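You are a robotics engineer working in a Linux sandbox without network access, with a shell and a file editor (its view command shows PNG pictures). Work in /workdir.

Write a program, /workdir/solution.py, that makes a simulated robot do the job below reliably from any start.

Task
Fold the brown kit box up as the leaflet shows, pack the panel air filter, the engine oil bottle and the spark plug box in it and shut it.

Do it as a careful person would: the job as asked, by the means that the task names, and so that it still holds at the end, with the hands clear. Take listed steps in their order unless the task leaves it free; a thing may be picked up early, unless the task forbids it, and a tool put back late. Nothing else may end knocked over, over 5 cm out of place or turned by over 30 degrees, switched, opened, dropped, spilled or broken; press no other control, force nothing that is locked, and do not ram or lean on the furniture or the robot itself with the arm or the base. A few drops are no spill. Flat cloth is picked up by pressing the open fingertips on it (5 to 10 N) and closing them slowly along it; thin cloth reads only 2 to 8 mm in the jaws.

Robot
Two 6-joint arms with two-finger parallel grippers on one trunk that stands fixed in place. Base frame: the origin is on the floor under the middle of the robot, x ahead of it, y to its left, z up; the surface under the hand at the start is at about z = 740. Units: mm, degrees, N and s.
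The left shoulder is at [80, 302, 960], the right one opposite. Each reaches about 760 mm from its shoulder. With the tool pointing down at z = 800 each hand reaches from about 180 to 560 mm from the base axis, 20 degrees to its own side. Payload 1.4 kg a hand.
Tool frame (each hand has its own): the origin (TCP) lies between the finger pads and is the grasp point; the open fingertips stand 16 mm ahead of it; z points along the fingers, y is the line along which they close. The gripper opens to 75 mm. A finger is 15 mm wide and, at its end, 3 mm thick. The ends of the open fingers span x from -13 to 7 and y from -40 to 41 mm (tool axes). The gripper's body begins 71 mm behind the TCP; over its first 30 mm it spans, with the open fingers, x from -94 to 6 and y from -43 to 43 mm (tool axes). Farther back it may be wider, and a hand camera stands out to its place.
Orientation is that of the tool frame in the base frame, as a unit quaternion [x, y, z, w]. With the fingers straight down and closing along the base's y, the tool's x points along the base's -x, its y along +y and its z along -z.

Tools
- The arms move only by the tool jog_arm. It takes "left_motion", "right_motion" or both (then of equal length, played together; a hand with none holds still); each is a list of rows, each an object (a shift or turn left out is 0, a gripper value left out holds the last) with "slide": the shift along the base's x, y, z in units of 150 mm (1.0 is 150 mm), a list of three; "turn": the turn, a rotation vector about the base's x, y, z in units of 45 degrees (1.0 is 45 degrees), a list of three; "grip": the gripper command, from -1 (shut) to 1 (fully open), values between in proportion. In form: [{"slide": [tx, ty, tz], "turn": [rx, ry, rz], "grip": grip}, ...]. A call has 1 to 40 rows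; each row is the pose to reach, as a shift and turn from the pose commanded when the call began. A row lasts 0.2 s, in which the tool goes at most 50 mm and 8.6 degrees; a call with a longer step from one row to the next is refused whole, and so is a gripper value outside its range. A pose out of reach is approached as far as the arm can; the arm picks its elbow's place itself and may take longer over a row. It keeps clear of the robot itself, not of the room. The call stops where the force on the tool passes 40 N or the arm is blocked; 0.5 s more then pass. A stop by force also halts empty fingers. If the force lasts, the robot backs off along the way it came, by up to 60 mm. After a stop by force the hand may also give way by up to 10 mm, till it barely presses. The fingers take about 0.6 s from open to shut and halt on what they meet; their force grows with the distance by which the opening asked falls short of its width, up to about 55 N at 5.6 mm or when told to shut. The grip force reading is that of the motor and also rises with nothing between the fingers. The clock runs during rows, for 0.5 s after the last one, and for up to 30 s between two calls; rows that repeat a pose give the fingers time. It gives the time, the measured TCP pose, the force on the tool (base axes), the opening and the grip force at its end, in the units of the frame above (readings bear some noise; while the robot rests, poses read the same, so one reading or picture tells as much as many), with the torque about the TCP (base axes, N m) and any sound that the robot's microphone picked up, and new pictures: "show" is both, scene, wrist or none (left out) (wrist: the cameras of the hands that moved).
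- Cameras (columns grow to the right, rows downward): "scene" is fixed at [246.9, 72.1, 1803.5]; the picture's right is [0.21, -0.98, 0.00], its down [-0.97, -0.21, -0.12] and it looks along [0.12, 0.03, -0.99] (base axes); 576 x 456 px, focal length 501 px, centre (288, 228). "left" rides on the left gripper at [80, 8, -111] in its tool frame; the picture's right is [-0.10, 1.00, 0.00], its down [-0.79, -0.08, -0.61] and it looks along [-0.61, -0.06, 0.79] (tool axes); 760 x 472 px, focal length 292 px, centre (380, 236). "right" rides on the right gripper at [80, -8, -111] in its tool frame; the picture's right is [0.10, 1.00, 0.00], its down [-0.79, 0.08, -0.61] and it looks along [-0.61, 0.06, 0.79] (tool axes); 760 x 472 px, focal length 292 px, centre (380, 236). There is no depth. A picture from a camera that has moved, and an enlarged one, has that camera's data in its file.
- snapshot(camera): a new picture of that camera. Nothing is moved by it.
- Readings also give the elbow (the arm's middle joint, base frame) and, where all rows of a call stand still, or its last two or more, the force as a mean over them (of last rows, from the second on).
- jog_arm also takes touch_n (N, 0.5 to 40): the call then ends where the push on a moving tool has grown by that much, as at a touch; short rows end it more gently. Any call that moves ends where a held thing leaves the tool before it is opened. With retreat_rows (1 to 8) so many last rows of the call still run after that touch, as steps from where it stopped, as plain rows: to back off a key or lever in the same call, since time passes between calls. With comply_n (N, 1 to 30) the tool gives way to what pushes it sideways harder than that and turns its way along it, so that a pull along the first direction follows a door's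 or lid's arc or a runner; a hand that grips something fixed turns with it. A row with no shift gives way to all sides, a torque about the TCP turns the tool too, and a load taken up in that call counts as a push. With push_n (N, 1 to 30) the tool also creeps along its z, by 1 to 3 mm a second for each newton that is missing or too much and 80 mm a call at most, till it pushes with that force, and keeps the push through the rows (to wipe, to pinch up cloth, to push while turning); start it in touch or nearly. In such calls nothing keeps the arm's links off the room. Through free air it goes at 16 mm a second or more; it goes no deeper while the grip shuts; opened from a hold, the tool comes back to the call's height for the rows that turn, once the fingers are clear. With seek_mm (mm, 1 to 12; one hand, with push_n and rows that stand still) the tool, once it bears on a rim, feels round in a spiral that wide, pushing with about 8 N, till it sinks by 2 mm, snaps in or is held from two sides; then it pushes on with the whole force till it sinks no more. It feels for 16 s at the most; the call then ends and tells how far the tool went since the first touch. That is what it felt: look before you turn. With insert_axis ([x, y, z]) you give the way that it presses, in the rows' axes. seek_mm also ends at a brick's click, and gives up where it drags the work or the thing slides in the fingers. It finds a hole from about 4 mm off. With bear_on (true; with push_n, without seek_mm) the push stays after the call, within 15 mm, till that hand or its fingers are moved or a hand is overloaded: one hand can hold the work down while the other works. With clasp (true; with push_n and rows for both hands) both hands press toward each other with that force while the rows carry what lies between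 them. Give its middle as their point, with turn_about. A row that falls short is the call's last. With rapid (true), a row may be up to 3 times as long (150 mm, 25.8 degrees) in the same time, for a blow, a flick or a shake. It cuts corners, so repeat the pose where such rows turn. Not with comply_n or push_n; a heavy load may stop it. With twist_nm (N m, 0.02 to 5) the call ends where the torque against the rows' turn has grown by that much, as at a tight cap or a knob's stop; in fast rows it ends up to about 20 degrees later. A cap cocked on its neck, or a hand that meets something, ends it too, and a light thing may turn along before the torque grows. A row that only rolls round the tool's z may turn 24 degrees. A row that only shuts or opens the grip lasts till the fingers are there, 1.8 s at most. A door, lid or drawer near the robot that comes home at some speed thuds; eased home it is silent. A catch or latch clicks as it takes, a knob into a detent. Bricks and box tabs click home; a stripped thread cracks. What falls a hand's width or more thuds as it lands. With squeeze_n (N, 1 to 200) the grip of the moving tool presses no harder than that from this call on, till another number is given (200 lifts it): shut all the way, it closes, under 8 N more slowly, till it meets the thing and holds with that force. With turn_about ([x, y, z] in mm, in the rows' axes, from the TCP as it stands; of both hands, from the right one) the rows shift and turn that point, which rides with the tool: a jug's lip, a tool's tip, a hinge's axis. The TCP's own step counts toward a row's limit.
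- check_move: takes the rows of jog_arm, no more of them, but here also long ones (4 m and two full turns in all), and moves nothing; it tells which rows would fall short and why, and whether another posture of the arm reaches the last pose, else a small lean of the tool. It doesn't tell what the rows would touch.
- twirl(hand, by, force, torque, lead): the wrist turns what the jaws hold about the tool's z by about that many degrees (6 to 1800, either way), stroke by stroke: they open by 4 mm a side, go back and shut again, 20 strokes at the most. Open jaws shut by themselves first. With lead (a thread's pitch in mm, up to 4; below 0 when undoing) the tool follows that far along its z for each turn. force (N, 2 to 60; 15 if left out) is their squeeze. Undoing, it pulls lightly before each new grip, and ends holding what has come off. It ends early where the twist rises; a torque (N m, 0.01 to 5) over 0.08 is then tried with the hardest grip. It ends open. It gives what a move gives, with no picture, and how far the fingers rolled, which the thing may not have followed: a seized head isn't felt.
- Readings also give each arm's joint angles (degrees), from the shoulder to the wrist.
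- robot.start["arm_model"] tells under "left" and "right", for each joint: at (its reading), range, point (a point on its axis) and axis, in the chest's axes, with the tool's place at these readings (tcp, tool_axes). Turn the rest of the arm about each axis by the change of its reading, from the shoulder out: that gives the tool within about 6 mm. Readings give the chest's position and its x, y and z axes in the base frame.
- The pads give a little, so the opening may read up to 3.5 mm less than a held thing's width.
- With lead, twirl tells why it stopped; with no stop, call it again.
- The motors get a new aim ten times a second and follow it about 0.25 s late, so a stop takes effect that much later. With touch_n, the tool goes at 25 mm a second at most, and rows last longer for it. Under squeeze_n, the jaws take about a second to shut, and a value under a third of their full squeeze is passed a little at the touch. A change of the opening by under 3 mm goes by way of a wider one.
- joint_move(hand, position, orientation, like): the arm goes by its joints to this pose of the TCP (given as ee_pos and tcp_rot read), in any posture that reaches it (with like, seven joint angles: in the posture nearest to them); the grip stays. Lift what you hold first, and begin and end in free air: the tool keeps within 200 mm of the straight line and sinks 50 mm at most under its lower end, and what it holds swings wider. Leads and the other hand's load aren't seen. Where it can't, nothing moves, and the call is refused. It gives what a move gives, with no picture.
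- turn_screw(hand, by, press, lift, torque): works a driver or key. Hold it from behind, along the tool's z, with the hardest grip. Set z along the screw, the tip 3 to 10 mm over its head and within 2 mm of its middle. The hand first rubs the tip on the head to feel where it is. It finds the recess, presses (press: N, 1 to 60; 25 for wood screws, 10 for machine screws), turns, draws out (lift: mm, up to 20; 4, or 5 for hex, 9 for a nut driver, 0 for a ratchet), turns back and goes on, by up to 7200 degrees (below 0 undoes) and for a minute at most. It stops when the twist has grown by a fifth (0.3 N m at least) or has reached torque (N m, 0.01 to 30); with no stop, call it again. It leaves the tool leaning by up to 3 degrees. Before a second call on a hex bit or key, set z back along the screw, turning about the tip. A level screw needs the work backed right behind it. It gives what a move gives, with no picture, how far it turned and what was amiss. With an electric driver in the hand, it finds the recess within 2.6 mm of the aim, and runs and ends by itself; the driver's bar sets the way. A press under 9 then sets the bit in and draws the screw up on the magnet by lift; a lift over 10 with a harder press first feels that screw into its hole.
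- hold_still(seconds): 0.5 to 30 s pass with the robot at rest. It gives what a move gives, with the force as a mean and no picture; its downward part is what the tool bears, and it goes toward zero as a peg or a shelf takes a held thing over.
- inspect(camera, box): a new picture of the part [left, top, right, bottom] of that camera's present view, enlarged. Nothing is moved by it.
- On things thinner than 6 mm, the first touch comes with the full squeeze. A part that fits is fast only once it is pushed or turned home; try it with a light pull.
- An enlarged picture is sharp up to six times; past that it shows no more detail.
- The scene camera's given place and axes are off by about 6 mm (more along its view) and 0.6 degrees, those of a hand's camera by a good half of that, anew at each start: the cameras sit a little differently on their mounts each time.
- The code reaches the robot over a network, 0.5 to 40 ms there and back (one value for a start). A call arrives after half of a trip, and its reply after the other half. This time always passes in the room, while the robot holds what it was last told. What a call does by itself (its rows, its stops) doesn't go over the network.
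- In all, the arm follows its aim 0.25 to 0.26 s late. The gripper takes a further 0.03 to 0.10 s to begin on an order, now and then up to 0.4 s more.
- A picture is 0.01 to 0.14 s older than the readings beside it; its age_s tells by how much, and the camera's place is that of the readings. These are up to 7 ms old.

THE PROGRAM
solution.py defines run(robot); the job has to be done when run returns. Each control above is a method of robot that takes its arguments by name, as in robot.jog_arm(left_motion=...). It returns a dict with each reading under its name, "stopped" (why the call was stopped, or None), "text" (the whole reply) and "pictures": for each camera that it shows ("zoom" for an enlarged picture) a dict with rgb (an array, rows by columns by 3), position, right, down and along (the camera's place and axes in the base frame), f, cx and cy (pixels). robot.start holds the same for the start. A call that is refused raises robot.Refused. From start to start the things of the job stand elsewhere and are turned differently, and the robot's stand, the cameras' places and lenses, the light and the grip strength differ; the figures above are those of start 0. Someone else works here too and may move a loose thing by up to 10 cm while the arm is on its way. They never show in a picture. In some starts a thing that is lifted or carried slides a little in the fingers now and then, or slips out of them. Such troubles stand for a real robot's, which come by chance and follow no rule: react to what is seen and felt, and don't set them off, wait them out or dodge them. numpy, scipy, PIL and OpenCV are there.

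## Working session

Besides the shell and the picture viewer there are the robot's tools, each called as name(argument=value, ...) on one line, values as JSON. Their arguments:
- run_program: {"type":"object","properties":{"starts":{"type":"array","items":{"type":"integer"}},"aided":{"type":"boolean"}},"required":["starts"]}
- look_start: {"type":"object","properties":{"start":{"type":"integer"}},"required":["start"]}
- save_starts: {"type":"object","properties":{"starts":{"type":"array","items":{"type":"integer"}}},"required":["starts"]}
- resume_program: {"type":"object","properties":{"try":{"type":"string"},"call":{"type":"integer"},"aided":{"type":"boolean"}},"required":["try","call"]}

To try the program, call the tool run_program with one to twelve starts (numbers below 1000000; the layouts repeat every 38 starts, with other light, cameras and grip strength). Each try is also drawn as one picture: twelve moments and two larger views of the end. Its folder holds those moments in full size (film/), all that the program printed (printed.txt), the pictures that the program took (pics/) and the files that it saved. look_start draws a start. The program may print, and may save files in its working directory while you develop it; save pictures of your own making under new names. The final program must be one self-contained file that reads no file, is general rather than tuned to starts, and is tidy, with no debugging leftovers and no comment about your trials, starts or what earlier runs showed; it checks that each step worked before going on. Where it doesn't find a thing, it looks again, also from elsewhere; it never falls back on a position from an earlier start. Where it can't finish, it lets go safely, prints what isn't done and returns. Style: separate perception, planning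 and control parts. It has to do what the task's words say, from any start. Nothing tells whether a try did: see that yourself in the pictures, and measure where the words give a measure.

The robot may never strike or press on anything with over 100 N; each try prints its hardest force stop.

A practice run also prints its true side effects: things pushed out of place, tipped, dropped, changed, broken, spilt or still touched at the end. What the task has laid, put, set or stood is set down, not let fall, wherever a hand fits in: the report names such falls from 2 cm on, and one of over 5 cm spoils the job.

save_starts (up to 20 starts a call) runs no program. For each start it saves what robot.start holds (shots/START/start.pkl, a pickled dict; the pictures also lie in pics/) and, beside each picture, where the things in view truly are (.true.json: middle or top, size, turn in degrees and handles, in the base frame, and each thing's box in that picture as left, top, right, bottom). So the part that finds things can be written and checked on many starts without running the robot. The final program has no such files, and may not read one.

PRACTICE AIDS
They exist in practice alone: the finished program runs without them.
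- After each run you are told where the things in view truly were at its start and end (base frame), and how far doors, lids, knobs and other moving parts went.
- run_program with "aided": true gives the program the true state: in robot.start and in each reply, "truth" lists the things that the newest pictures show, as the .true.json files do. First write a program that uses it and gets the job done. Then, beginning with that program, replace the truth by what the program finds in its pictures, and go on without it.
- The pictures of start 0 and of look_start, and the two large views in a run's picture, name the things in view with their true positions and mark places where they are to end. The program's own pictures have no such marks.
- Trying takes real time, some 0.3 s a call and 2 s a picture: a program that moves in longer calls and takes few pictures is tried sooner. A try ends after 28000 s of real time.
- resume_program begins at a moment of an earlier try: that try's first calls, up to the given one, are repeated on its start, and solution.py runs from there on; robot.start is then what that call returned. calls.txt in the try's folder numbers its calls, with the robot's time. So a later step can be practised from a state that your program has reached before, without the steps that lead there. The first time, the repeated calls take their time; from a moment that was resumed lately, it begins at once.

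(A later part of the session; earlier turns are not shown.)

resume_program(try="042_start26", call=86, aided=true)

```text
start 26: the program ran to its end; ended at 135 s after 12 calls; force stops 0; side effects: kit box is still touched; kit box back is still touched; kit box flap is still touched; picture: runs/043_start26/film.png
truly, at the start (base frame, mm): brown kit box middle [351.0, -29.0, 741.0], turned -103.0 degrees; panel air filter middle [518.0, 199.0, 750.0], turned 10.0 degrees; brown kit box inside top [355.0, -29.0, 743.0], turned -103.0 degrees; engine oil bottle middle [455.0, -308.0, 752.0], turned 67.0 degrees; spark plug box middle [294.0, 295.0, 752.0], turned -84.0 degrees; brown kit box right outer wall middle [324.0, -148.0, 741.0], turned to -0.0 degrees (shut 90.0, open 0.0); brown kit box right wall top middle [317.0, -180.0, 741.0], turned to 0.0 degrees (shut 90.0, open 0.0); brown kit box right front ear middle [241.0, -123.0, 741.0], turned to -0.0 degrees (shut 90.0, open 0.0); brown kit box right inner wall middle [310.0, -211.0, 741.0], turned to 0.0 degrees (shut 90.0, open 0.0); brown kit box right back ear middle [410.0, -161.0, 741.0], turned to 0.0 degrees (shut 90.0, open 0.0); brown kit box front wall middle [265.0, -10.0, 741.0], turned to 0.0 degrees (shut 90.0, open 0.0); brown kit box back wall middle [437.0, -48.0, 741.0], turned to -0.0 degrees (shut 90.0, open 0.0); brown kit box left front ear middle [292.0, 104.0, 741.0], turned to -0.0 degrees (shut 90.0, open 0.0); brown kit box right lid wing middle [500.0, -168.0, 741.0], turned to 0.0 degrees (shut 90.0, open 0.0); brown kit box lid middle [521.0, -67.0, 741.0], turned to -0.0 degrees (shut 90.0, open 0.0); brown kit box left outer wall middle [378.0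, 91.0, 741.0], turned to -0.0 degrees (shut 90.0, open 0.0)
truly, at the end (base frame, mm): brown kit box middle [438.0, 82.0, 742.0], turned 179.0 degrees; panel air filter middle [552.0, 233.0, 750.0], turned 29.0 degrees; brown kit box inside top [438.0, 78.0, 743.0], turned 179.0 degrees; engine oil bottle middle [447.0, -327.0, 752.0], turned 72.0 degrees; spark plug box middle [294.0, 295.0, 752.0], turned -84.0 degrees; brown kit box back wall middle [436.0, -6.0, 742.0], turned to 0.4 degrees (shut 90.0, open 0.0); brown kit box lid middle [434.0, -59.0, 794.0], turned to 64.7 degrees (shut 90.0, open 0.0); brown kit box right lid wing middle [331.0, -57.0, 795.0], turned to 0.0 degrees (shut 90.0, open 0.0); brown kit box tuck flap middle [433.0, -104.0, 861.0], turned to -27.8 degrees (shut 90.0, open 0.0); brown kit box right back ear middle [320.0, -1.0, 742.0], turned to 0.8 degrees (shut 90.0, open 0.0); brown kit box right outer wall middle [316.0, 86.0, 742.0], turned to 0.1 degrees (shut 90.0, open 0.0); brown kit box right wall top middle [283.0, 86.0, 742.0], turned to -0.1 degrees (shut 90.0, open 0.0); brown kit box front wall middle [440.0, 169.0, 748.0], turned to 11.4 degrees (shut 90.0, open 0.0); brown kit box left lid wing middle [538.0, -62.0, 795.0], turned to 0.0 degrees (shut 90.0, open 0.0); brown kit box left back ear middle [552.0, -7.0, 742.0], turned to 1.0 degrees (shut 90.0, open 0.0); brown kit box right front ear middle [324.0, 171.0, 747.0], turned to 0.0 degrees (shut 90.0, open 0.0)
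truly, parts that move: brown kit box right outer wall turns from 90 (shut) to 0 (open) degrees: -0 at the start, -0 to 0.1 on the way, 0.1 at the end; brown kit box right wall top turns from 90 (shut) to 0 (open) degrees: 0 at the start, -0.1 to 0 on the way, -0.1 at the end; brown kit box right front ear turns from 90 (shut) to 0 (open) degrees: -0 at the start, -0 to -0 on the way, 0 at the end; brown kit box right inner wall turns from 90 (shut) to 0 (open) degrees: 0 at the start, 0 to 0 on the way, -0 at the end; brown kit box right back ear turns from 90 (shut) to 0 (open) degrees: 0 at the start, 0 to 0.8 on the way, 0.8 at the end; brown kit box front wall turns from 90 (shut) to 0 (open) degrees: 0 at the start, 0 to 12.6 on the way, 11.4 at the end; brown kit box back wall turns from 90 (shut) to 0 (open) degrees: -0 at the start, -0 to 8.6 on the way, 0.4 at the end; brown kit box left front ear turns from 90 (shut) to 0 (open) degrees: -0 at the start, -0 to -0 on the way, -0 at the end
```

```bash
cd /workdir; ./lg
```

```text
runs/043_start26
89 in l e[15 9 -4] F[0 -8 -19] o0.0 r e[6 8 7] F[5 -21 -11] o0.0 box [438, 83, 742] 178 t0 F=11 lid=25 tuck=3 LBe=1 RBe=1 Lo=1
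90 10 l e[15 9 -3] F[-1 -9 -19] o0.0 r e[6 3 11] F[4 -17 -5] o0.0 box [438, 83, 742] 178 t0 F=11 lid=28 tuck=1 LBe=1 RBe=1 Lo=1
91 30 l e[16 9 -3] F[-2 -7 -20] o0.0 r e[5 -6 22] F[4 -12 -6] o0.0 box [438, 83, 742] 178 t0 F=11 lid=42 tuck=-5 LBe=1 RBe=1 Lo=1
92 50 l e[16 9 -3] F[-2 -8 -18] o0.0 r e[3 -11 28] F[8 -16 -13] o0.0 box [438, 83, 742] 178 t0 F=11 lid=55 tuck=-13 LBe=1 RBe=1 Lo=1
93 90 l e[16 9 -3] F[0 -11 -19] o0.0 r e[-1 -18 21] F[3 -5 -6] o0.0 box [438, 83, 742] 178 t0 F=11 lid=82 tuck=-46 LBe=1 RBe=1 Lo=1
94 138 l e[16 9 -3] F[-1 -9 -19] o0.0 r e[-3 -2 -2] F[3 -4 -3] o0.0 box [438, 83, 742] 179 t0 F=11 lid=107 tuck=-32 LBe=1 RBe=1 Lo=1
96 back l e[15 8 -3] F[-1 -6 -19] o0.0 r e[-1 1 -1] F[1 0 -3] o0.0 box [438, 82, 742] 179 t0 F=11 lid=65 tuck=-28 LBe=1 RBe=1 Lo=1
shot a box [438, 82, 742] 179 t0 F=11 lid=65 tuck=-28 LBe=1 RBe=1
last call 97
real 46
```

```bash
cd /workdir; ls; ls dev; wc -l dev/*.py; cat mk; cat lg
```

```text
dev
lg
mk
pics
runs
shots
solution.py
start0
tmp
box.py
core.py
e1.py
e10.py
e11.py
e12.py
e13.py
e14.py
e15.py
e16.py
e17.py
e2.py
e3.py
e4.py
e5.py
e6.py
e7.py
e8.py
e9.py
e_cal.py
fake.py
flat.py
geom.py
harness.py
kin.py
skills.py
   39 dev/box.py
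  288 dev/core.py
   16 dev/e1.py
   25 dev/e10.py
   23 dev/e11.py
   17 dev/e12.py
   19 dev/e13.py
   24 dev/e14.py
   13 dev/e15.py
    5 dev/e16.py
   12 dev/e17.py
   20 dev/e2.py
   10 dev/e3.py
   32 dev/e4.py
   19 dev/e5.py
   15 dev/e6.py
   31 dev/e7.py
   25 dev/e8.py
   23 dev/e9.py
   29 dev/e_cal.py
   29 dev/fake.py
   48 dev/flat.py
   82 dev/geom.py
  102 dev/harness.py
  116 dev/kin.py
  156 dev/skills.py
 1218 total
#!/bin/bash
cd /workdir; cat dev/kin.py dev/flat.py dev/box.py dev/core.py dev/skills.py dev/geom.py dev/harness.py "$@" > solution.py; python3 -c "import solution"
python3 dev/fake.py 2>&1 | tail -${N:-12}
#!/bin/bash
cd /workdir; rm -f tmp/a.png; d=${1:-$(ls -d runs/* | tail -1)}; echo $d; cut -c1-260 $d/log.txt | tail -${N:-70}
python3 - <<E
import glob,cv2,numpy as np
F=sorted(glob.glob('$d/s_*.png'))[-12:]
if F:
    I=[cv2.putText(cv2.imread(f),f.split('/s_')[1][:-4],(5,20),0,.7,(0,255,255),2) for f in F];w=max(i.shape[1] for i in I)
    I=[np.pad(i,((0,0),(0,w-i.shape[1]),(0,0))) for i in I];n=3 if w<700 else 1 if len(I)<4 else 2
    n=min(n,len(I));I+=[I[0]*0]*(-len(I)%n);M=np.vstack([np.hstack(I[k:k+n]) for k in range(0,len(I),n)])
    s=min(1,1300/M.shape[1],1000/M.shape[0]);cv2.imwrite('tmp/a.png',cv2.resize(M,None,fx=s,fy=s,interpolation=cv2.INTER_AREA))
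E
```

```bash
cd /workdir; cat dev/core.py
```

```text
LINK_MASSES = ((1, 1.5, (80, 0, 132)), (2, 1.0, (200, 0, 318)), (3, 0.47, (380, 0, 360)),
               (4, 0.4, (402, 0, 326)), (5, 0.7, (480, 0, 320)))
DOWN = tool_rot(-EZ, -EX)
TABLE = 740.0


def gravity_torques(hand, q):
    links, (points, axes) = link_poses(hand, q), arm_axes(hand)
    torques, mass, moment = np.zeros(6), 0.0, np.zeros(3)
    for j, m, centre in LINK_MASSES[::-1]:
        mass += m
        moment += m * apply(links[j], np.add(centre, [0, 300 * SIDE[hand], 960]))
        lever, axis = moment - mass * apply(links[j], points[j]), links[j][:3, :3] @ axes[j]
        torques[j] = 9.81e-3 * (lever[0] * axis[1] - lever[1] * axis[0])
    return torques


def small_pose(x):
    return pose(rotvec(np.radians(x[3:6])), x[:3])


def pose_gap(A, B):
    D = inv(A) @ B
    return np.r_[D[:3, 3], np.degrees(log_rot(D[:3, :3]))]


class ArmModel:
    MEAN = np.r_[np.zeros(18), 0, 0.02, 0.06, 0.4, 0.3, 0]
    SPREAD = np.r_[20, 20, 10, 1, 1, 0.3, 2, 1, 1, 4, 4, 4, 4, 4, 6, 0.35, 0.35, 0.35, 0.01, 0.02, 0.04, 0.1, 0.2, 0.01]

    def __init__(self, hand, start):
        self.hand, self.views = hand, []
        self.given_mount = inv(read_pose(start, hand)) @ cam_pose(start["pictures"][hand])
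        self.set(self.MEAN)

    def set(self, x):
        shoulder = pose(None, [60, 300 * SIDE[self.hand], 920])
        self.x, self.base = x, shoulder @ small_pose(x[:6]) @ inv(shoulder)
        self.mount = self.given_mount @ small_pose(x[12:18])

    def bend(self, torques):
        return self.x[6:12] + self.x[18:24] * torques + 0.08 * np.tanh(torques / 0.03) * [0, 0, 0, 1, 1, 0]

    def tool(self, q, torques=None):
        torques = gravity_torques(self.hand, q) if torques is None else torques
        return self.base @ forward(self.hand, q + self.bend(torques))

    def joints(self, T):
        q = inverse(self.hand, inv(self.base) @ T)
        return None if q is None else q - self.bend(gravity_torques(self.hand, q - self.x[6:12]))

    def margin(self, T):
        q = inverse(self.hand, inv(self.base) @ T)
        if q is None:
            return -99.0
        q = q - self.x[6:12]
        return min(np.min(q - Q_LOW), np.min(Q_HIGH - q), q[2] - 25, 110 - abs(q[5]))

    def learn(self, q, camera):
        self.views.append((q, gravity_torques(self.hand, q), camera))

        def misfit(x):
            self.set(x)
            gaps = [pose_gap(self.tool(q, t), c @ inv(self.mount)) for q, t, c in self.views]
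            return np.r_[np.ravel(gaps / np.array([0.5, 0.5, 0.4, 0.12, 0.12, 0.12])), (x - self.MEAN) / self.SPREAD]

        fit = least_squares(misfit, self.x + 1e-3, method="lm", x_scale=self.SPREAD)
        self.set(fit.x)
        return fit.fun[:-len(self.x)].reshape(-1, 6)


def blend(A, B, t):
    return pose(rotvec(t * log_rot(B[:3, :3] @ A[:3, :3].T)) @ A[:3, :3], A[:3, 3] + t * (B[:3, 3] - A[:3, 3]))


def at(R, place, point=(0, 0, 16)):
    return pose(R, np.asarray(place, float) - R @ np.asarray(point, float))


MOTOR_GIVE = np.array([0.17, 0.15, 0.11, 3.4, 4.3, 4.8])
LINK_GIVE = np.array([0.12, 0.03, 0.10, 0.35, 0.4, 0.45])
DEAD_BAND = np.array([0.08, 0.18, 0.16, 0.3, 0.33, 0.35])


def joint_torques(hand, q, wrench):
    return wrench @ jacobian(hand, q, forward(hand, q)[:3, 3]) / 1000


class Aim:
    """A pose of the tool, and the force that a point of it is to exert there."""

    def __init__(self, T, force=(0, 0, 0), point=(0, 0, 16), opening=None):
        self.T, self.opening = T, opening
        self.wrench = np.r_[force, np.cross(T[:3, :3] @ np.asarray(point, float), force)]

    def toward(self, other, t):
        between = Aim(blend(self.T, other.T, t), opening=self.opening + t * (other.opening - self.opening))
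        between.wrench = self.wrench + t * (other.wrench - self.wrench)
        return between


class Arms:
    def __init__(self, robot):
        self.robot, self.last = robot, robot.start
        self.model = {h: ArmModel(h, robot.start) for h in HANDS}
        self.command = {h: read_pose(robot.start, h) for h in HANDS}
        self.goal = {h: Aim(self.where(h), opening=75) for h in HANDS}
        self.lead = {h: (self.q(h), np.zeros(6)) for h in HANDS}

    def q(self, hand):
        return inverse(hand, read_pose(self.last, hand))

    def where(self, hand):
        q = self.q(hand)
        felt = np.r_[self.force(hand), np.multiply(self.last[hand + "_ft_torque"], 1000)]
        felt *= max(0, 1 - 2 / (np.linalg.norm(felt[:3]) + 1e-6))
        return self.model[hand].tool(q + joint_torques(hand, q, felt) * LINK_GIVE)

    def aim(self, hand):
        return self.goal[hand].T

    def force(self, hand):
        return np.array(self.last.get(hand + "_mean force", self.last[hand + "_wrist_force"]))

    def order(self, hand, aim):
        q = self.model[hand].joints(aim.T)
        before, lead = self.lead[hand]
        lead = np.clip(lead + 2 * (q - before), -DEAD_BAND, DEAD_BAND)
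        self.lead[hand] = q, lead
        return forward(hand, q + lead + joint_torques(hand, q, aim.wrench) * (MOTOR_GIVE + LINK_GIVE))

    def swing(self, hand, T):
        q = self.model[hand].joints(T)
        C = forward(hand, q)
        self.last = self.robot.joint_move(hand=hand, position=C[:3, 3].tolist(), like=np.insert(q, 2, 0).tolist(),
                                          orientation=Rotation.from_matrix(C[:3, :3]).as_quat().tolist())
        self.command[hand], self.goal[hand] = C, Aim(T, opening=self.goal[hand].opening)

    def move(self, paths, speed=150.0, opening=None, settle=0, **options):
        paths = {h: [self.goal[h]] + [a if isinstance(a, Aim) else Aim(a, opening=(opening or {}).get(h)) for a in (p if isinstance(p, list) else [p])] for h, p in paths.items()}
        rows = {h: [] for h in paths}
        for k in range(1, len(next(iter(paths.values())))):
            gaps = [pose_gap(p[k - 1].T, p[k].T) for p in paths.values()]
            step = min(speed / 5, 42)
            loads = [np.linalg.norm((p[k].wrench - p[k - 1].wrench)[:3]) for p in paths.values()]
            n = int(np.ceil(max(max((np.linalg.norm(g[:3]) + 2 * f) / step, np.linalg.norm(g[3:]) / min(7.0, step) + f / 8, 0.1) for g, f in zip(gaps, loads))))
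            for h, p in paths.items():
                if p[k].opening is None:
                    p[k].opening = p[k - 1].opening
                rows[h] += [p[k - 1].toward(p[k], (i + 1) / n) for i in range(n)]
        rows = {h: r + r[-1:] * settle for h, r in rows.items()}
        for k in range(0, len(next(iter(rows.values()))), 40):
            motions, ends = {}, {}
            for h, r in rows.items():
                C, motions[h + "_motion"] = self.command[h], []
                for aim in r[k:k + 40]:
                    T = self.order(h, aim)
                    motions[h + "_motion"].append({"slide": ((T[:3, 3] - C[:3, 3]) / 150).tolist(), "grip": aim.opening / 37.5 - 1,
                                                   "turn": (log_rot(T[:3, :3] @ C[:3, :3].T) / (np.pi / 4)).tolist()})
                ends[h] = T, aim
            self.last = self.robot.jog_arm(**motions, **options)
            for h in ends:
                self.command[h], self.goal[h] = ends[h]
            if self.last["stopped"] or any("out of reach" in key for key in self.last):
                raise RuntimeError(self.last["stopped"] or "short")
        return True

    def grip(self, hand, opening, **options):
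        self.last = self.robot.jog_arm(**{hand + "_motion": [{"grip": opening / 37.5 - 1}]}, **options)
        self.goal[hand].opening = opening
        return self.last[hand + "_opening"]


def colour_masks(rgb):
    im = cv2.GaussianBlur(rgb.astype('f4'), (0, 0), .7)
    r, g, b = im[..., 0], im[..., 1], im[..., 2]
    return (r > 1.08 * g) & (r < 1.6 * g) & (g > 1.12 * b) & (r > 80), (g > 1.15 * r) & (b > 1.1 * r) & (g > 45)


def search_blank(p, C, yaws, cell=4.0):
    X, Y = np.meshgrid(np.arange(-150, 1050, cell), np.arange(-650, 650, cell))
    Pc = apply(inv(C), np.dstack([X, Y, np.full_like(X, TABLE + CARD)]))
    uv = project(p, Pc).astype('f4')
    uv[Pc[..., 2] < 30] = -9
    card, teal = colour_masks(p['rgb'])
    seen = cv2.remap((1.3 * card - 0.7 * teal - 0.3).astype('f4'), uv[..., 0], uv[..., 1], cv2.INTER_LINEAR)
    n, best = int(320 / cell), (-1, None)
    for yaw in yaws:
        shape = np.zeros((2 * n + 1, 2 * n + 1), 'u1')
        cv2.fillPoly(shape, [np.round((OUTLINE @ rot(EZ, yaw)[:2, :2].T / cell + n) * 16).astype('i4')], 1, shift=4)
        template = 2 * shape.astype('f4') - cv2.dilate(shape, np.ones((11, 11), 'u1'))
        _, score, _, (i, j) = cv2.minMaxLoc(cv2.matchTemplate(seen, template, cv2.TM_CCORR))
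        score /= np.abs(template).sum()
        if score > best[0]:
            best = (score, pose(rot(EZ, yaw), [X[j + n, i + n], Y[j + n, i + n], TABLE + CARD / 2]))
    return best


def planar(x):
    return pose(rot(EZ, x[2]), [x[0], x[1], 0])


def fit_flat_planar(p, C, B, reaches):
    for reach in reaches:
        P, uv, n = flat_matches(p, inv(C) @ B, reach)
        o = least_squares(lambda x: ((project(p, apply(inv(C) @ B @ planar(x), P)) - uv) * n).sum(1), np.zeros(3), loss='cauchy', f_scale=reach / 6)
        B = B @ planar(o.x)
    return B


def yaw_of(T):
    return np.degrees(np.arctan2(T[1, 0], T[0, 0]))


class World:
    def __init__(self, robot):
        self.robot, self.arms = robot, Arms(robot)
        self.lens = {k: robot.start['pictures']['scene'][k] for k in ('f', 'cx', 'cy')}
        self.scene = cam_pose(robot.start['pictures']['scene'])

    def zoom(self, points):
        uv = project(self.lens, apply(inv(self.scene), points))
        lo, hi = np.maximum(uv.min(0) - 8, 0), np.minimum(uv.max(0) + 8, [2 * self.lens['cx'], 2 * self.lens['cy']])
        return self.robot.inspect(camera='scene', box=[int(v) for v in np.r_[lo, hi]])['pictures']['zoom']

    def park(self, h):
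        self.arms.swing(h, pose(DOWN, [200, 500 * SIDE[h], 1000]))

    def calibrate(self):
        A = self.arms
        for h in HANDS:
            self.park(h)
        p = self.robot.snapshot(camera='scene')['pictures']['scene']
        score, B = search_blank(p, self.scene, range(0, 360, 4))
        B = fit_flat_planar(p, self.scene, B, (10, 5, 3))
        z = self.zoom(apply(B, np.c_[OUTLINE, np.zeros(len(OUTLINE))]))
        B = fit_flat_planar(z, self.scene, B, (8, 4))
        C0 = self.scene
        for reach in (6, 3):
            P, uv, n = flat_matches(z, inv(self.scene) @ B, reach)
            o = least_squares(lambda x: np.r_[((project(z, apply(inv(C0 @ small_pose(x)) @ B, P)) - uv) * n).sum(1) / .4, x / [6, 6, 12, .6, .6, .6]], np.zeros(6), loss='soft_l1')
            self.scene = C0 @ small_pose(o.x)
        print('blank', score, B[:3, 3], yaw_of(B), len(P), o.x)
        B = anchor(self, B)
        self.box = B
        for h in HANDS:
            s = SIDE[h]
            for k, (tilt, turn, roll) in enumerate([(15, 0, 0), (15, 0, 70), (15, 0, -70), (30, 50, 0), (30, -50, 30), (40, 0, 90), (40, 0, -90)]):
                c = apply(B, [0, 40, 0])
                head = np.degrees(np.arctan2(c[1] - 300 * s, c[0] - 60))
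                R = rot(EZ, head + turn) @ rot(EY, -tilt) @ rot(EZ, roll - turn) @ DOWN
                look = R @ unit([-.35, 0, .93])
                T = at(R, c - look * 300, (80, 0, -111))
                T[2, 3] = max(T[2, 3], TABLE + 110)
                while A.model[h].margin(T) < 8:
                    T[:3, 3] -= 10 * rot(EZ, head)[:, 0]
                A.swing(h, T)
                A.move({h: T}, show='wrist')
                p = A.last['pictures'][h]
                C = A.where(h) @ A.model[h].mount
                Bs = search_blank(p, C, yaw_of(B) + np.arange(-12, 13, 3))[1] if k == 0 else B
                M, m, e = fit_flat(p, inv(C) @ Bs)
                r = A.model[h].learn(A.q(h), B @ inv(M))
            print(h, np.abs(r).max(0).round(1), A.model[h].x[:18].round(1))
            self.park(h)


class Side:
    """One hand's view of the box: u away from the robot, v toward that hand's side, z up from the creases."""

    def __init__(self, box, hand):
        yaw = yaw_of(box)
        self.hand, self.sign = hand, SIDE[hand]
        self.turn, self.centre = rot(EZ, yaw - 90 * round(yaw / 90)), box[:3, 3]

    def vector(self, v):
        return self.turn @ np.multiply(v, [1, self.sign, 1])

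    def point(self, p):
        return self.centre + self.vector(p)

    def stance(self, pitch=0, lean=0, turn=0, roll=0):
        s = -self.sign
        return self.turn @ rot(EZ, s * turn) @ rot(EX, s * lean) @ rot(EY, -pitch) @ rot(EZ, s * roll) @ DOWN

    def aim(self, place, stance, point=(0, 0, 16), force=(0, 0, 0), opening=None):
        point = np.multiply(point, [1, self.sign, 1])
        return Aim(at(self.stance(*stance), self.point(place), point), self.vector(force), point, opening)
```

```bash
cd /workdir; cat dev/skills.py; cat dev/harness.py; cat dev/e16.py
```

```text
def sd(a):
    return np.sin(np.radians(a))


def cd(a):
    return np.cos(np.radians(a))


def other(hand):
    return HANDS[hand == "left"]


NOOKS = {"notch": ((0, -112), (0, -1)), "front ear": ((151, -67), (0.7, -0.7)), "back ear": ((151, 67), (0.7, 0.7)),
         "wing": ((108, 124), (0.92, 0.4)), "tuck": ((88, 230), (0.8, 0.6))}
NOOK_PAIRS = (("front ear", "tuck"), ("front ear", "back ear"), ("front ear", "wing"), ("notch", "tuck"))
HAND_CORNERS = np.array([(x, y, z) for x, y0, z in ((6, 45, -55), (-94, 45, -55), (-94, 45, -101), (6, 45, -101), (97, 22, -104), (97, 22, -134), (-10, 35, -190))
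                         for y in (y0, -y0)] + [(6, 0, 16)], float)


def reachable(arms, hand, T, margin=5):
    corners = apply(T, HAND_CORNERS)
    plate = np.hypot((corners[:, 0] - 150).clip(0), (abs(corners[:, 2] - 830) - 45).clip(0))
    return plate.min() > 25 and arms.model[hand].margin(T) > margin


def table_touch(hand, place):
    tilt = np.clip((np.hypot(place[0] - 60, place[1] - 300 * SIDE[hand]) - 420) / 4.5, 0, 50)
    return at(rot(EY, -tilt) @ rot(EZ, -90 * SIDE[hand]) @ DOWN, np.add(place, EZ * 1.5 * sd(tilt)))


def plan_slide(arms, box, goal):
    middle = pose(None, [0, 55, 0])
    stations = [blend(box @ middle, goal @ middle, t) @ inv(middle) for t in np.linspace(0, 1, 13)]
    best = (0, None)
    for first, second in NOOK_PAIRS:
        for mirror in (1, -1):
            nooks = [np.array(NOOKS[first]) * [mirror, 1], np.array(NOOKS[second]) * [-mirror, 1]]
            for held in (dict(zip(HANDS, nooks)), dict(zip(HANDS, nooks[::-1]))):
                def touch(station, gap=-4, height=0):
                    return {h: table_touch(h, apply(station, [*(n[0] + gap * n[1]), height - CARD / 2])) for h, n in held.items()}
                steps, skew = [], 0
                for station in stations:
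                    T = touch(station)
                    across = unit(T["left"][:3, 3] - T["right"][:3, 3])[1]
                    if across < 0.55 or not all(reachable(arms, h, P) for h, P in touch(station, 12, 45).items()):
                        break
                    steps, skew = steps + [T], max(skew, 1 - across)
                score = len(steps) - skew - 0.3 * (first == "notch" or second == "wing")
                if len(steps) > 1 and score > best[0]:
                    end = stations[len(steps) - 1]
                    best = score, (touch(box, 14), steps, touch(end, 14))
    return best[1]


def raised(T, height):
    return pose(None, [0, 0, height]) @ T


def feel_table(A, poses):
    """Lowers the fingertips from just above the given poses; gives how much higher than there the table is."""
    A.move({h: raised(T, 3) for h, T in poses.items()}, speed=40)
    free, found = {h: A.force(h)[2] for h in poses}, {}
    for depth in (-2.5, -4.5, -7):
        A.move({h: raised(T, depth) for h, T in poses.items() if h not in found}, speed=20)
        for h in set(poses) - set(found):
            push = A.force(h)[2] - free[h]
            height = A.model[h].tool(A.q(h))[2, 3] - poses[h][2, 3]
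            if push > 3.5 or height - depth > 1.8 or depth < -6:
                found[h] = height + 0.08 * push
        if len(found) == len(poses):
            break
    return found


def slide_blank(W, goal):
    A = W.arms
    first, along, last = plan_slide(A, W.box, goal)
    for h in HANDS:
        A.swing(h, raised(first[h], 75))
    A.move({h: raised(first[h], 10) for h in HANDS}, opening={h: 0 for h in HANDS}, settle=3)
    level = feel_table(A, first)
    A.move({h: [raised(step[h], level[h] - 0.2) for step in [first] + along] for h in HANDS}, speed=60)
    A.move({h: [raised(blend(along[-1][h], last[h], 0.5), 3), raised(last[h], 50)] for h in HANDS})


def arc(u, hinge_at, radius, angle, behind=0.0):
    return np.array([u, hinge_at + radius * cd(angle) + behind * sd(angle), radius * sd(angle) - behind * cd(angle)])


def arc_force(angle, turning, inward=0.0):
    return np.array([0, -turning * sd(angle) - inward * cd(angle), turning * cd(angle) - inward * sd(angle)])


class Hold:
    def __init__(self, W, hand, u, v, stance, point=(6, 0, 16), press=20):
        self.arms, self.hand, self.side = W.arms, hand, Side(W.box, hand)
        self.place, self.stance, self.point, self.press = np.array([u, v, CARD / 2]), stance, point, press

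    def above(self, height, shift=(0, 0)):
        return self.side.aim(self.place + [*shift, height], self.stance, self.point, opening=0)

    def against(self, force=(0, 0, 0), share=0.7):
        return self.side.aim(self.place, self.stance, self.point, (-share * force[0], share * force[1], -self.press), 0)

    def take(self):
        self.arms.move({self.hand: self.above(12)}, settle=2)
        self.arms.move({self.hand: [self.above(-1.5), self.against()]}, speed=80)

    def leave(self, height=80, shift=(0, 0)):
        self.arms.move({self.hand: [self.above(0), self.above(12), self.above(height, shift)]})


def pry(W, hand, hold, u, hinge_at, length, lift, stages, curl=0.0):
    A, side = W.arms, Side(W.box, hand)

    def tip(angle, gap=0, height=0, force=(0, 0, 0)):
        radius = length * (1 - curl * (angle / 40) ** 2) + gap
        return side.aim(arc(u, hinge_at, radius, angle, CARD / 2) + height * EZ, (0, 5.5), (0, 20, 16), force, 40)

    A.swing(hand, tip(0, 6, 70).T)
    A.move({hand: tip(0, 5, 10)}, settle=1)
    level = feel_table(A, {hand: tip(0, 5).T})[hand]
    for top, thrust in stages:
        A.move({hand: [tip(0, 5, level - 1), tip(0, -8, level - 1)]}, speed=40)
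        angles = np.r_[0, np.linspace(0, top, 5)]
        forces = [arc_force(a, lift * min(1, a / 14) - 3 * (a == 0), thrust) for a in angles]
        A.move({hand: [tip(a, 0, level, f) for a, f in zip(angles, forces)], hold.hand: [hold.against(f) for f in forces]}, speed=90)
        W.note("pried")
        A.move({hand: [tip(top / 3, force=arc_force(0, 0, thrust / 2)), tip(top / 4, 8)], hold.hand: [hold.against()] * 2}, speed=80)
        W.note("set")


def under(side, v, z=3, u=-20):
    return side.aim((u, v, z), (35, 58), (6, 0, 16), opening=0)


def raise_wall(W, hand, hold, edge, entry, lean_over):
    A, side = W.arms, Side(W.box, hand)

    def tip(angle, push=0):
        radius = np.interp(angle, (5, 55), (entry, 49))
        stance = np.interp(angle, (20, 138), (35, 25)), np.interp(angle, (20, 138), (58, lean_over))
        return side.aim(arc(-20, 59, radius, angle, 4), stance, (6, 0, 16), arc_force(angle, push), 0)

    A.move({hand: [under(side, edge + 20, 25), under(side, edge + 10)]})
    A.move({hand: under(side, 59 + entry)}, speed=80)
    W.note("in")
    for angles in ((10,), (20, 30), (40, 50), np.arange(60, 100, 10), (100, 110, 120, 130, 138)):
        A.move({hand: [tip(a, min(5.3, a / 4)) for a in angles], hold.hand: [hold.against(arc_force(a, 5.3)) for a in angles]}, speed=80)
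        W.note(angles[-1])
    A.last = W.robot.hold_still(seconds=8)
    angles = np.arange(130, 60, -12)
    A.move({hand: [tip(a) for a in angles], hold.hand: [hold.against() for a in angles]}, speed=100)
    W.note("back")
import pickle, os, time
np.set_printoptions(precision=1, suppress=True, linewidth=220)
SHORT={'front wall':'F','back wall':'B','lid':'lid','tuck flap':'tuck','left lid wing':'Lw','right lid wing':'Rw','left front ear':'LFe','right front ear':'RFe','left back ear':'LBe','right back ear':'RBe','left outer wall':'Lo','left wall top':'Lt','left inner wall':'Li','right outer wall':'Ro','right wall top':'Rt','right inner wall':'Ri'}
class Spy:
    def __init__(s, robot, n=0):
        s.r, s.n, s.start, s.Refused, s.truth = robot, n, robot.start, robot.Refused, robot.start.get('truth')
    def __getattr__(s, name):
        f = getattr(s.r, name)
        def g(**k):
            if s.__dict__.get('W') and name in('jog_arm','joint_move'): save(s.W,'auto')
            out = f(**k); s.n += 1
            if out.get('truth') is not None: s.truth = out['truth']
            for key in out:
                if name!='check_move' and not key.startswith(('left_','right_','chest','text','truth','pictures','clock','stopped','taken','stops so')) and 'times;' not in key and 'joints allow' not in key: print('  NOTE', s.n, key, out[key])
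            return out
        return g
def true_box(truth):
    T={t['name']:t for t in truth or []}
    b=T.get('brown kit box')
    if not b: return None
    return pose(rot(EZ,b['yaw']),[b['centre'][0],b['centre'][1],TABLE+CARD/2])
def anchor(W, B):
    Bt=true_box(W.robot.start.get('truth'))
    if Bt is None: return B
    W.scene=Bt@inv(B)@W.scene
    return Bt
def tstr(truth):
    T={t['name']:t for t in truth or []}
    b=T.get('brown kit box')
    return (f"box {[int(v) for v in b['centre']]} {b['yaw']:.0f} t{b['tilt']} " if b else '')+' '.join(f"{v}={T['brown kit box '+k]['now']:.0f}" for k,v in SHORT.items() if 'brown kit box '+k in T and abs(T['brown kit box '+k]['now'])>0.6)
def save(W, name):
    if os.getcwd()=='/workdir': return
    r=W.robot; W.robot=W.arms.robot=None; last=W.arms.last; W.arms.last={k:v for k,v in last.items() if k!='pictures'}
    def plain(o): return {'__c':type(o).__name__,'d':{k:plain(v) for k,v in o.__dict__.items()}} if type(o).__name__ in globals() and hasattr(o,'__dict__') else {k:plain(v) for k,v in o.items()} if isinstance(o,dict) else [plain(v) for v in o] if isinstance(o,list) else o
    pickle.dump((r.n,plain(W)),open(f'ck_{name}.pkl','ab')); W.robot=W.arms.robot=r; W.arms.last=last
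    if name!='auto': print('CHECKPOINT',name,'call',r.n,'clock',last.get('clock'))
def load(robot, path, call=None):
    if call: path=f'/workdir/runs/{path}/ck_auto.pkl'
    f=open(path,'rb');n,d=pickle.load(f)
    while call and n<call: n,d=pickle.load(f)
    n=call or n
    def back(o):
        if isinstance(o,dict) and '__c' in o:
            x=object.__new__(globals()[o['__c']]); x.__dict__.update({k:back(v) for k,v in o['d'].items()}); return x
        return {k:back(v) for k,v in o.items()} if isinstance(o,dict) else [back(v) for v in o] if isinstance(o,list) else o
    W=back(d); W.robot=W.arms.robot=Spy(robot,n) if robot else None
    A=W.arms
    if robot: W.robot.W=W;Spy.W0=W
    if type(robot).__name__=='Fake': robot.attach(W)
    if not hasattr(A,'goal'): A.goal={h:Aim(A.model[h].tool(inverse(h,A.command[h])),opening=min(75,A.last[h+'_opening'])) for h in HANDS}
    if not hasattr(A,'lead'): A.lead={h:(A.q(h),np.zeros(6)) for h in HANDS}
    return W
def shot(W,name,cams=('zoom',)):
    if os.getcwd()=='/workdir': return
    ims=[]
    for c in cams:
        p=W.zoom(apply(W.box,[[-230,-130,0],[230,-130,0],[-230,290,0],[230,290,0]])) if c=='zoom' else W.robot.snapshot(camera=c)['pictures'][c]
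        ims.append(cv2.resize(p['rgb'],(int(p['rgb'].shape[1]*456/p['rgb'].shape[0]),456)))
    cv2.imwrite(f's_{W.robot.n:04d}_{name}.png',np.hstack(ims)[...,::-1])
    print('shot',name,tstr(W.robot.truth))
def rep(W,h,tag='',point=(0,0,16)):
    A=W.arms;Bi=inv(W.box)
    print(W.robot.n,tag,h[0],'aim',apply(Bi@A.aim(h),point),'at',apply(Bi@A.where(h),point),'F',Bi[:3,:3]@A.force(h),'op',A.last[h+'_opening'],tstr(W.robot.truth))
import builtins, traceback, re
def print(*a, **k):
    with open('log.txt' if os.getcwd()!='/workdir' else '/dev/stdout','a') as f: builtins.print(re.sub(r'\[ ','[',re.sub(' +',' ',' '.join(map(str,a)))), file=f)
def run(robot):
    t=time.time()
    try: main(robot)
    except Exception as e: print(*[f'{f.name}:{f.lineno}' for f in traceback.extract_tb(e.__traceback__)],repr(e)[:300])
    if getattr(Spy,'W0',None): save(Spy.W0,'auto');print('last call',Spy.W0.robot.n)
    print('real',round(time.time()-t))
    robot.inspect(camera='scene',box=[0,0,20,20])
def ang(W,k):
    for t in W.robot.truth or []:
        if SHORT.get(t['name'][14:])==k: return t['now']
def sd(a): return np.sin(np.radians(a))
def cd(a): return np.cos(np.radians(a))
def reload(robot,path,n):
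    W=load(robot,path);W.robot.n=n;W.arms.last=robot.start
    up=[{'slide':[0,0,.2]},{'slide':[0,0,.5]}];W.robot.jog_arm(left_motion=up,right_motion=up)
    for h in HANDS: W.park(h)
    W.robot.snapshot(camera='scene');W.box=true_box(W.robot.truth);return W
def err(W,h,tag=''):
    A=W.arms;S=Side(W.box,h);f=lambda v:(S.turn.T@v)*[1,S.sign,1]
    print(W.robot.n,tag,h[0],'at',f(apply(A.where(h),(0,0,16))-S.centre),'err',f(apply(A.where(h),(0,0,16))-apply(A.aim(h),(0,0,16))),'F',f(-A.force(h)).round(0),tstr(W.robot.truth))
def sync(W):
    W.box=true_box(W.robot.truth);print(W.robot.n,'sync',tstr(W.robot.truth))
def closeup(W,h,name,point=(0,0,16),half=40,cam=None):
    if os.getcwd()=='/workdir': return
    A=W.arms;cam=cam or h;p=dict(f=292,cx=380,cy=236)
    u,v=project(p,apply(inv(A.where(cam)@A.model[cam].mount)@A.where(h),point))
    im=W.robot.inspect(camera=cam,box=[int(u-half),int(v-half*.75),int(u+half),int(v+half*.75)])['pictures']['zoom']['rgb']
    im=(255*(im/255)**.6).astype('u1')
    cv2.imwrite(f's_{W.robot.n:04d}_{name}.png',cv2.resize(im,(608,456))[...,::-1])
def _note(W,tag):
    A=W.arms;out=[]
    for h in HANDS:
        S=Side(W.box,h);f=lambda v:(S.turn.T@v)*[1,S.sign,1];tip=apply(A.where(h),(0,0,16))
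        if abs(tip[1])<450: out.append(f"{h[0]} e{f(tip-apply(A.aim(h),(0,0,16))).round().astype(int)} F{f(-A.force(h)).round().astype(int)} o{A.last[h+'_opening']:.1f}")
    print(W.robot.n,tag,*out,tstr(W.robot.truth))
World.note=_note
def main(robot):
    W=load(robot,'042_start26',call=86);A=W.arms;robot=W.robot
    hold=Hold(W,'left',-20,15,(20,55),(6,2,16));robot.snapshot(camera='scene')
    raise_wall(W,'right',hold,284,66,35)
    shot(W,'a')
```

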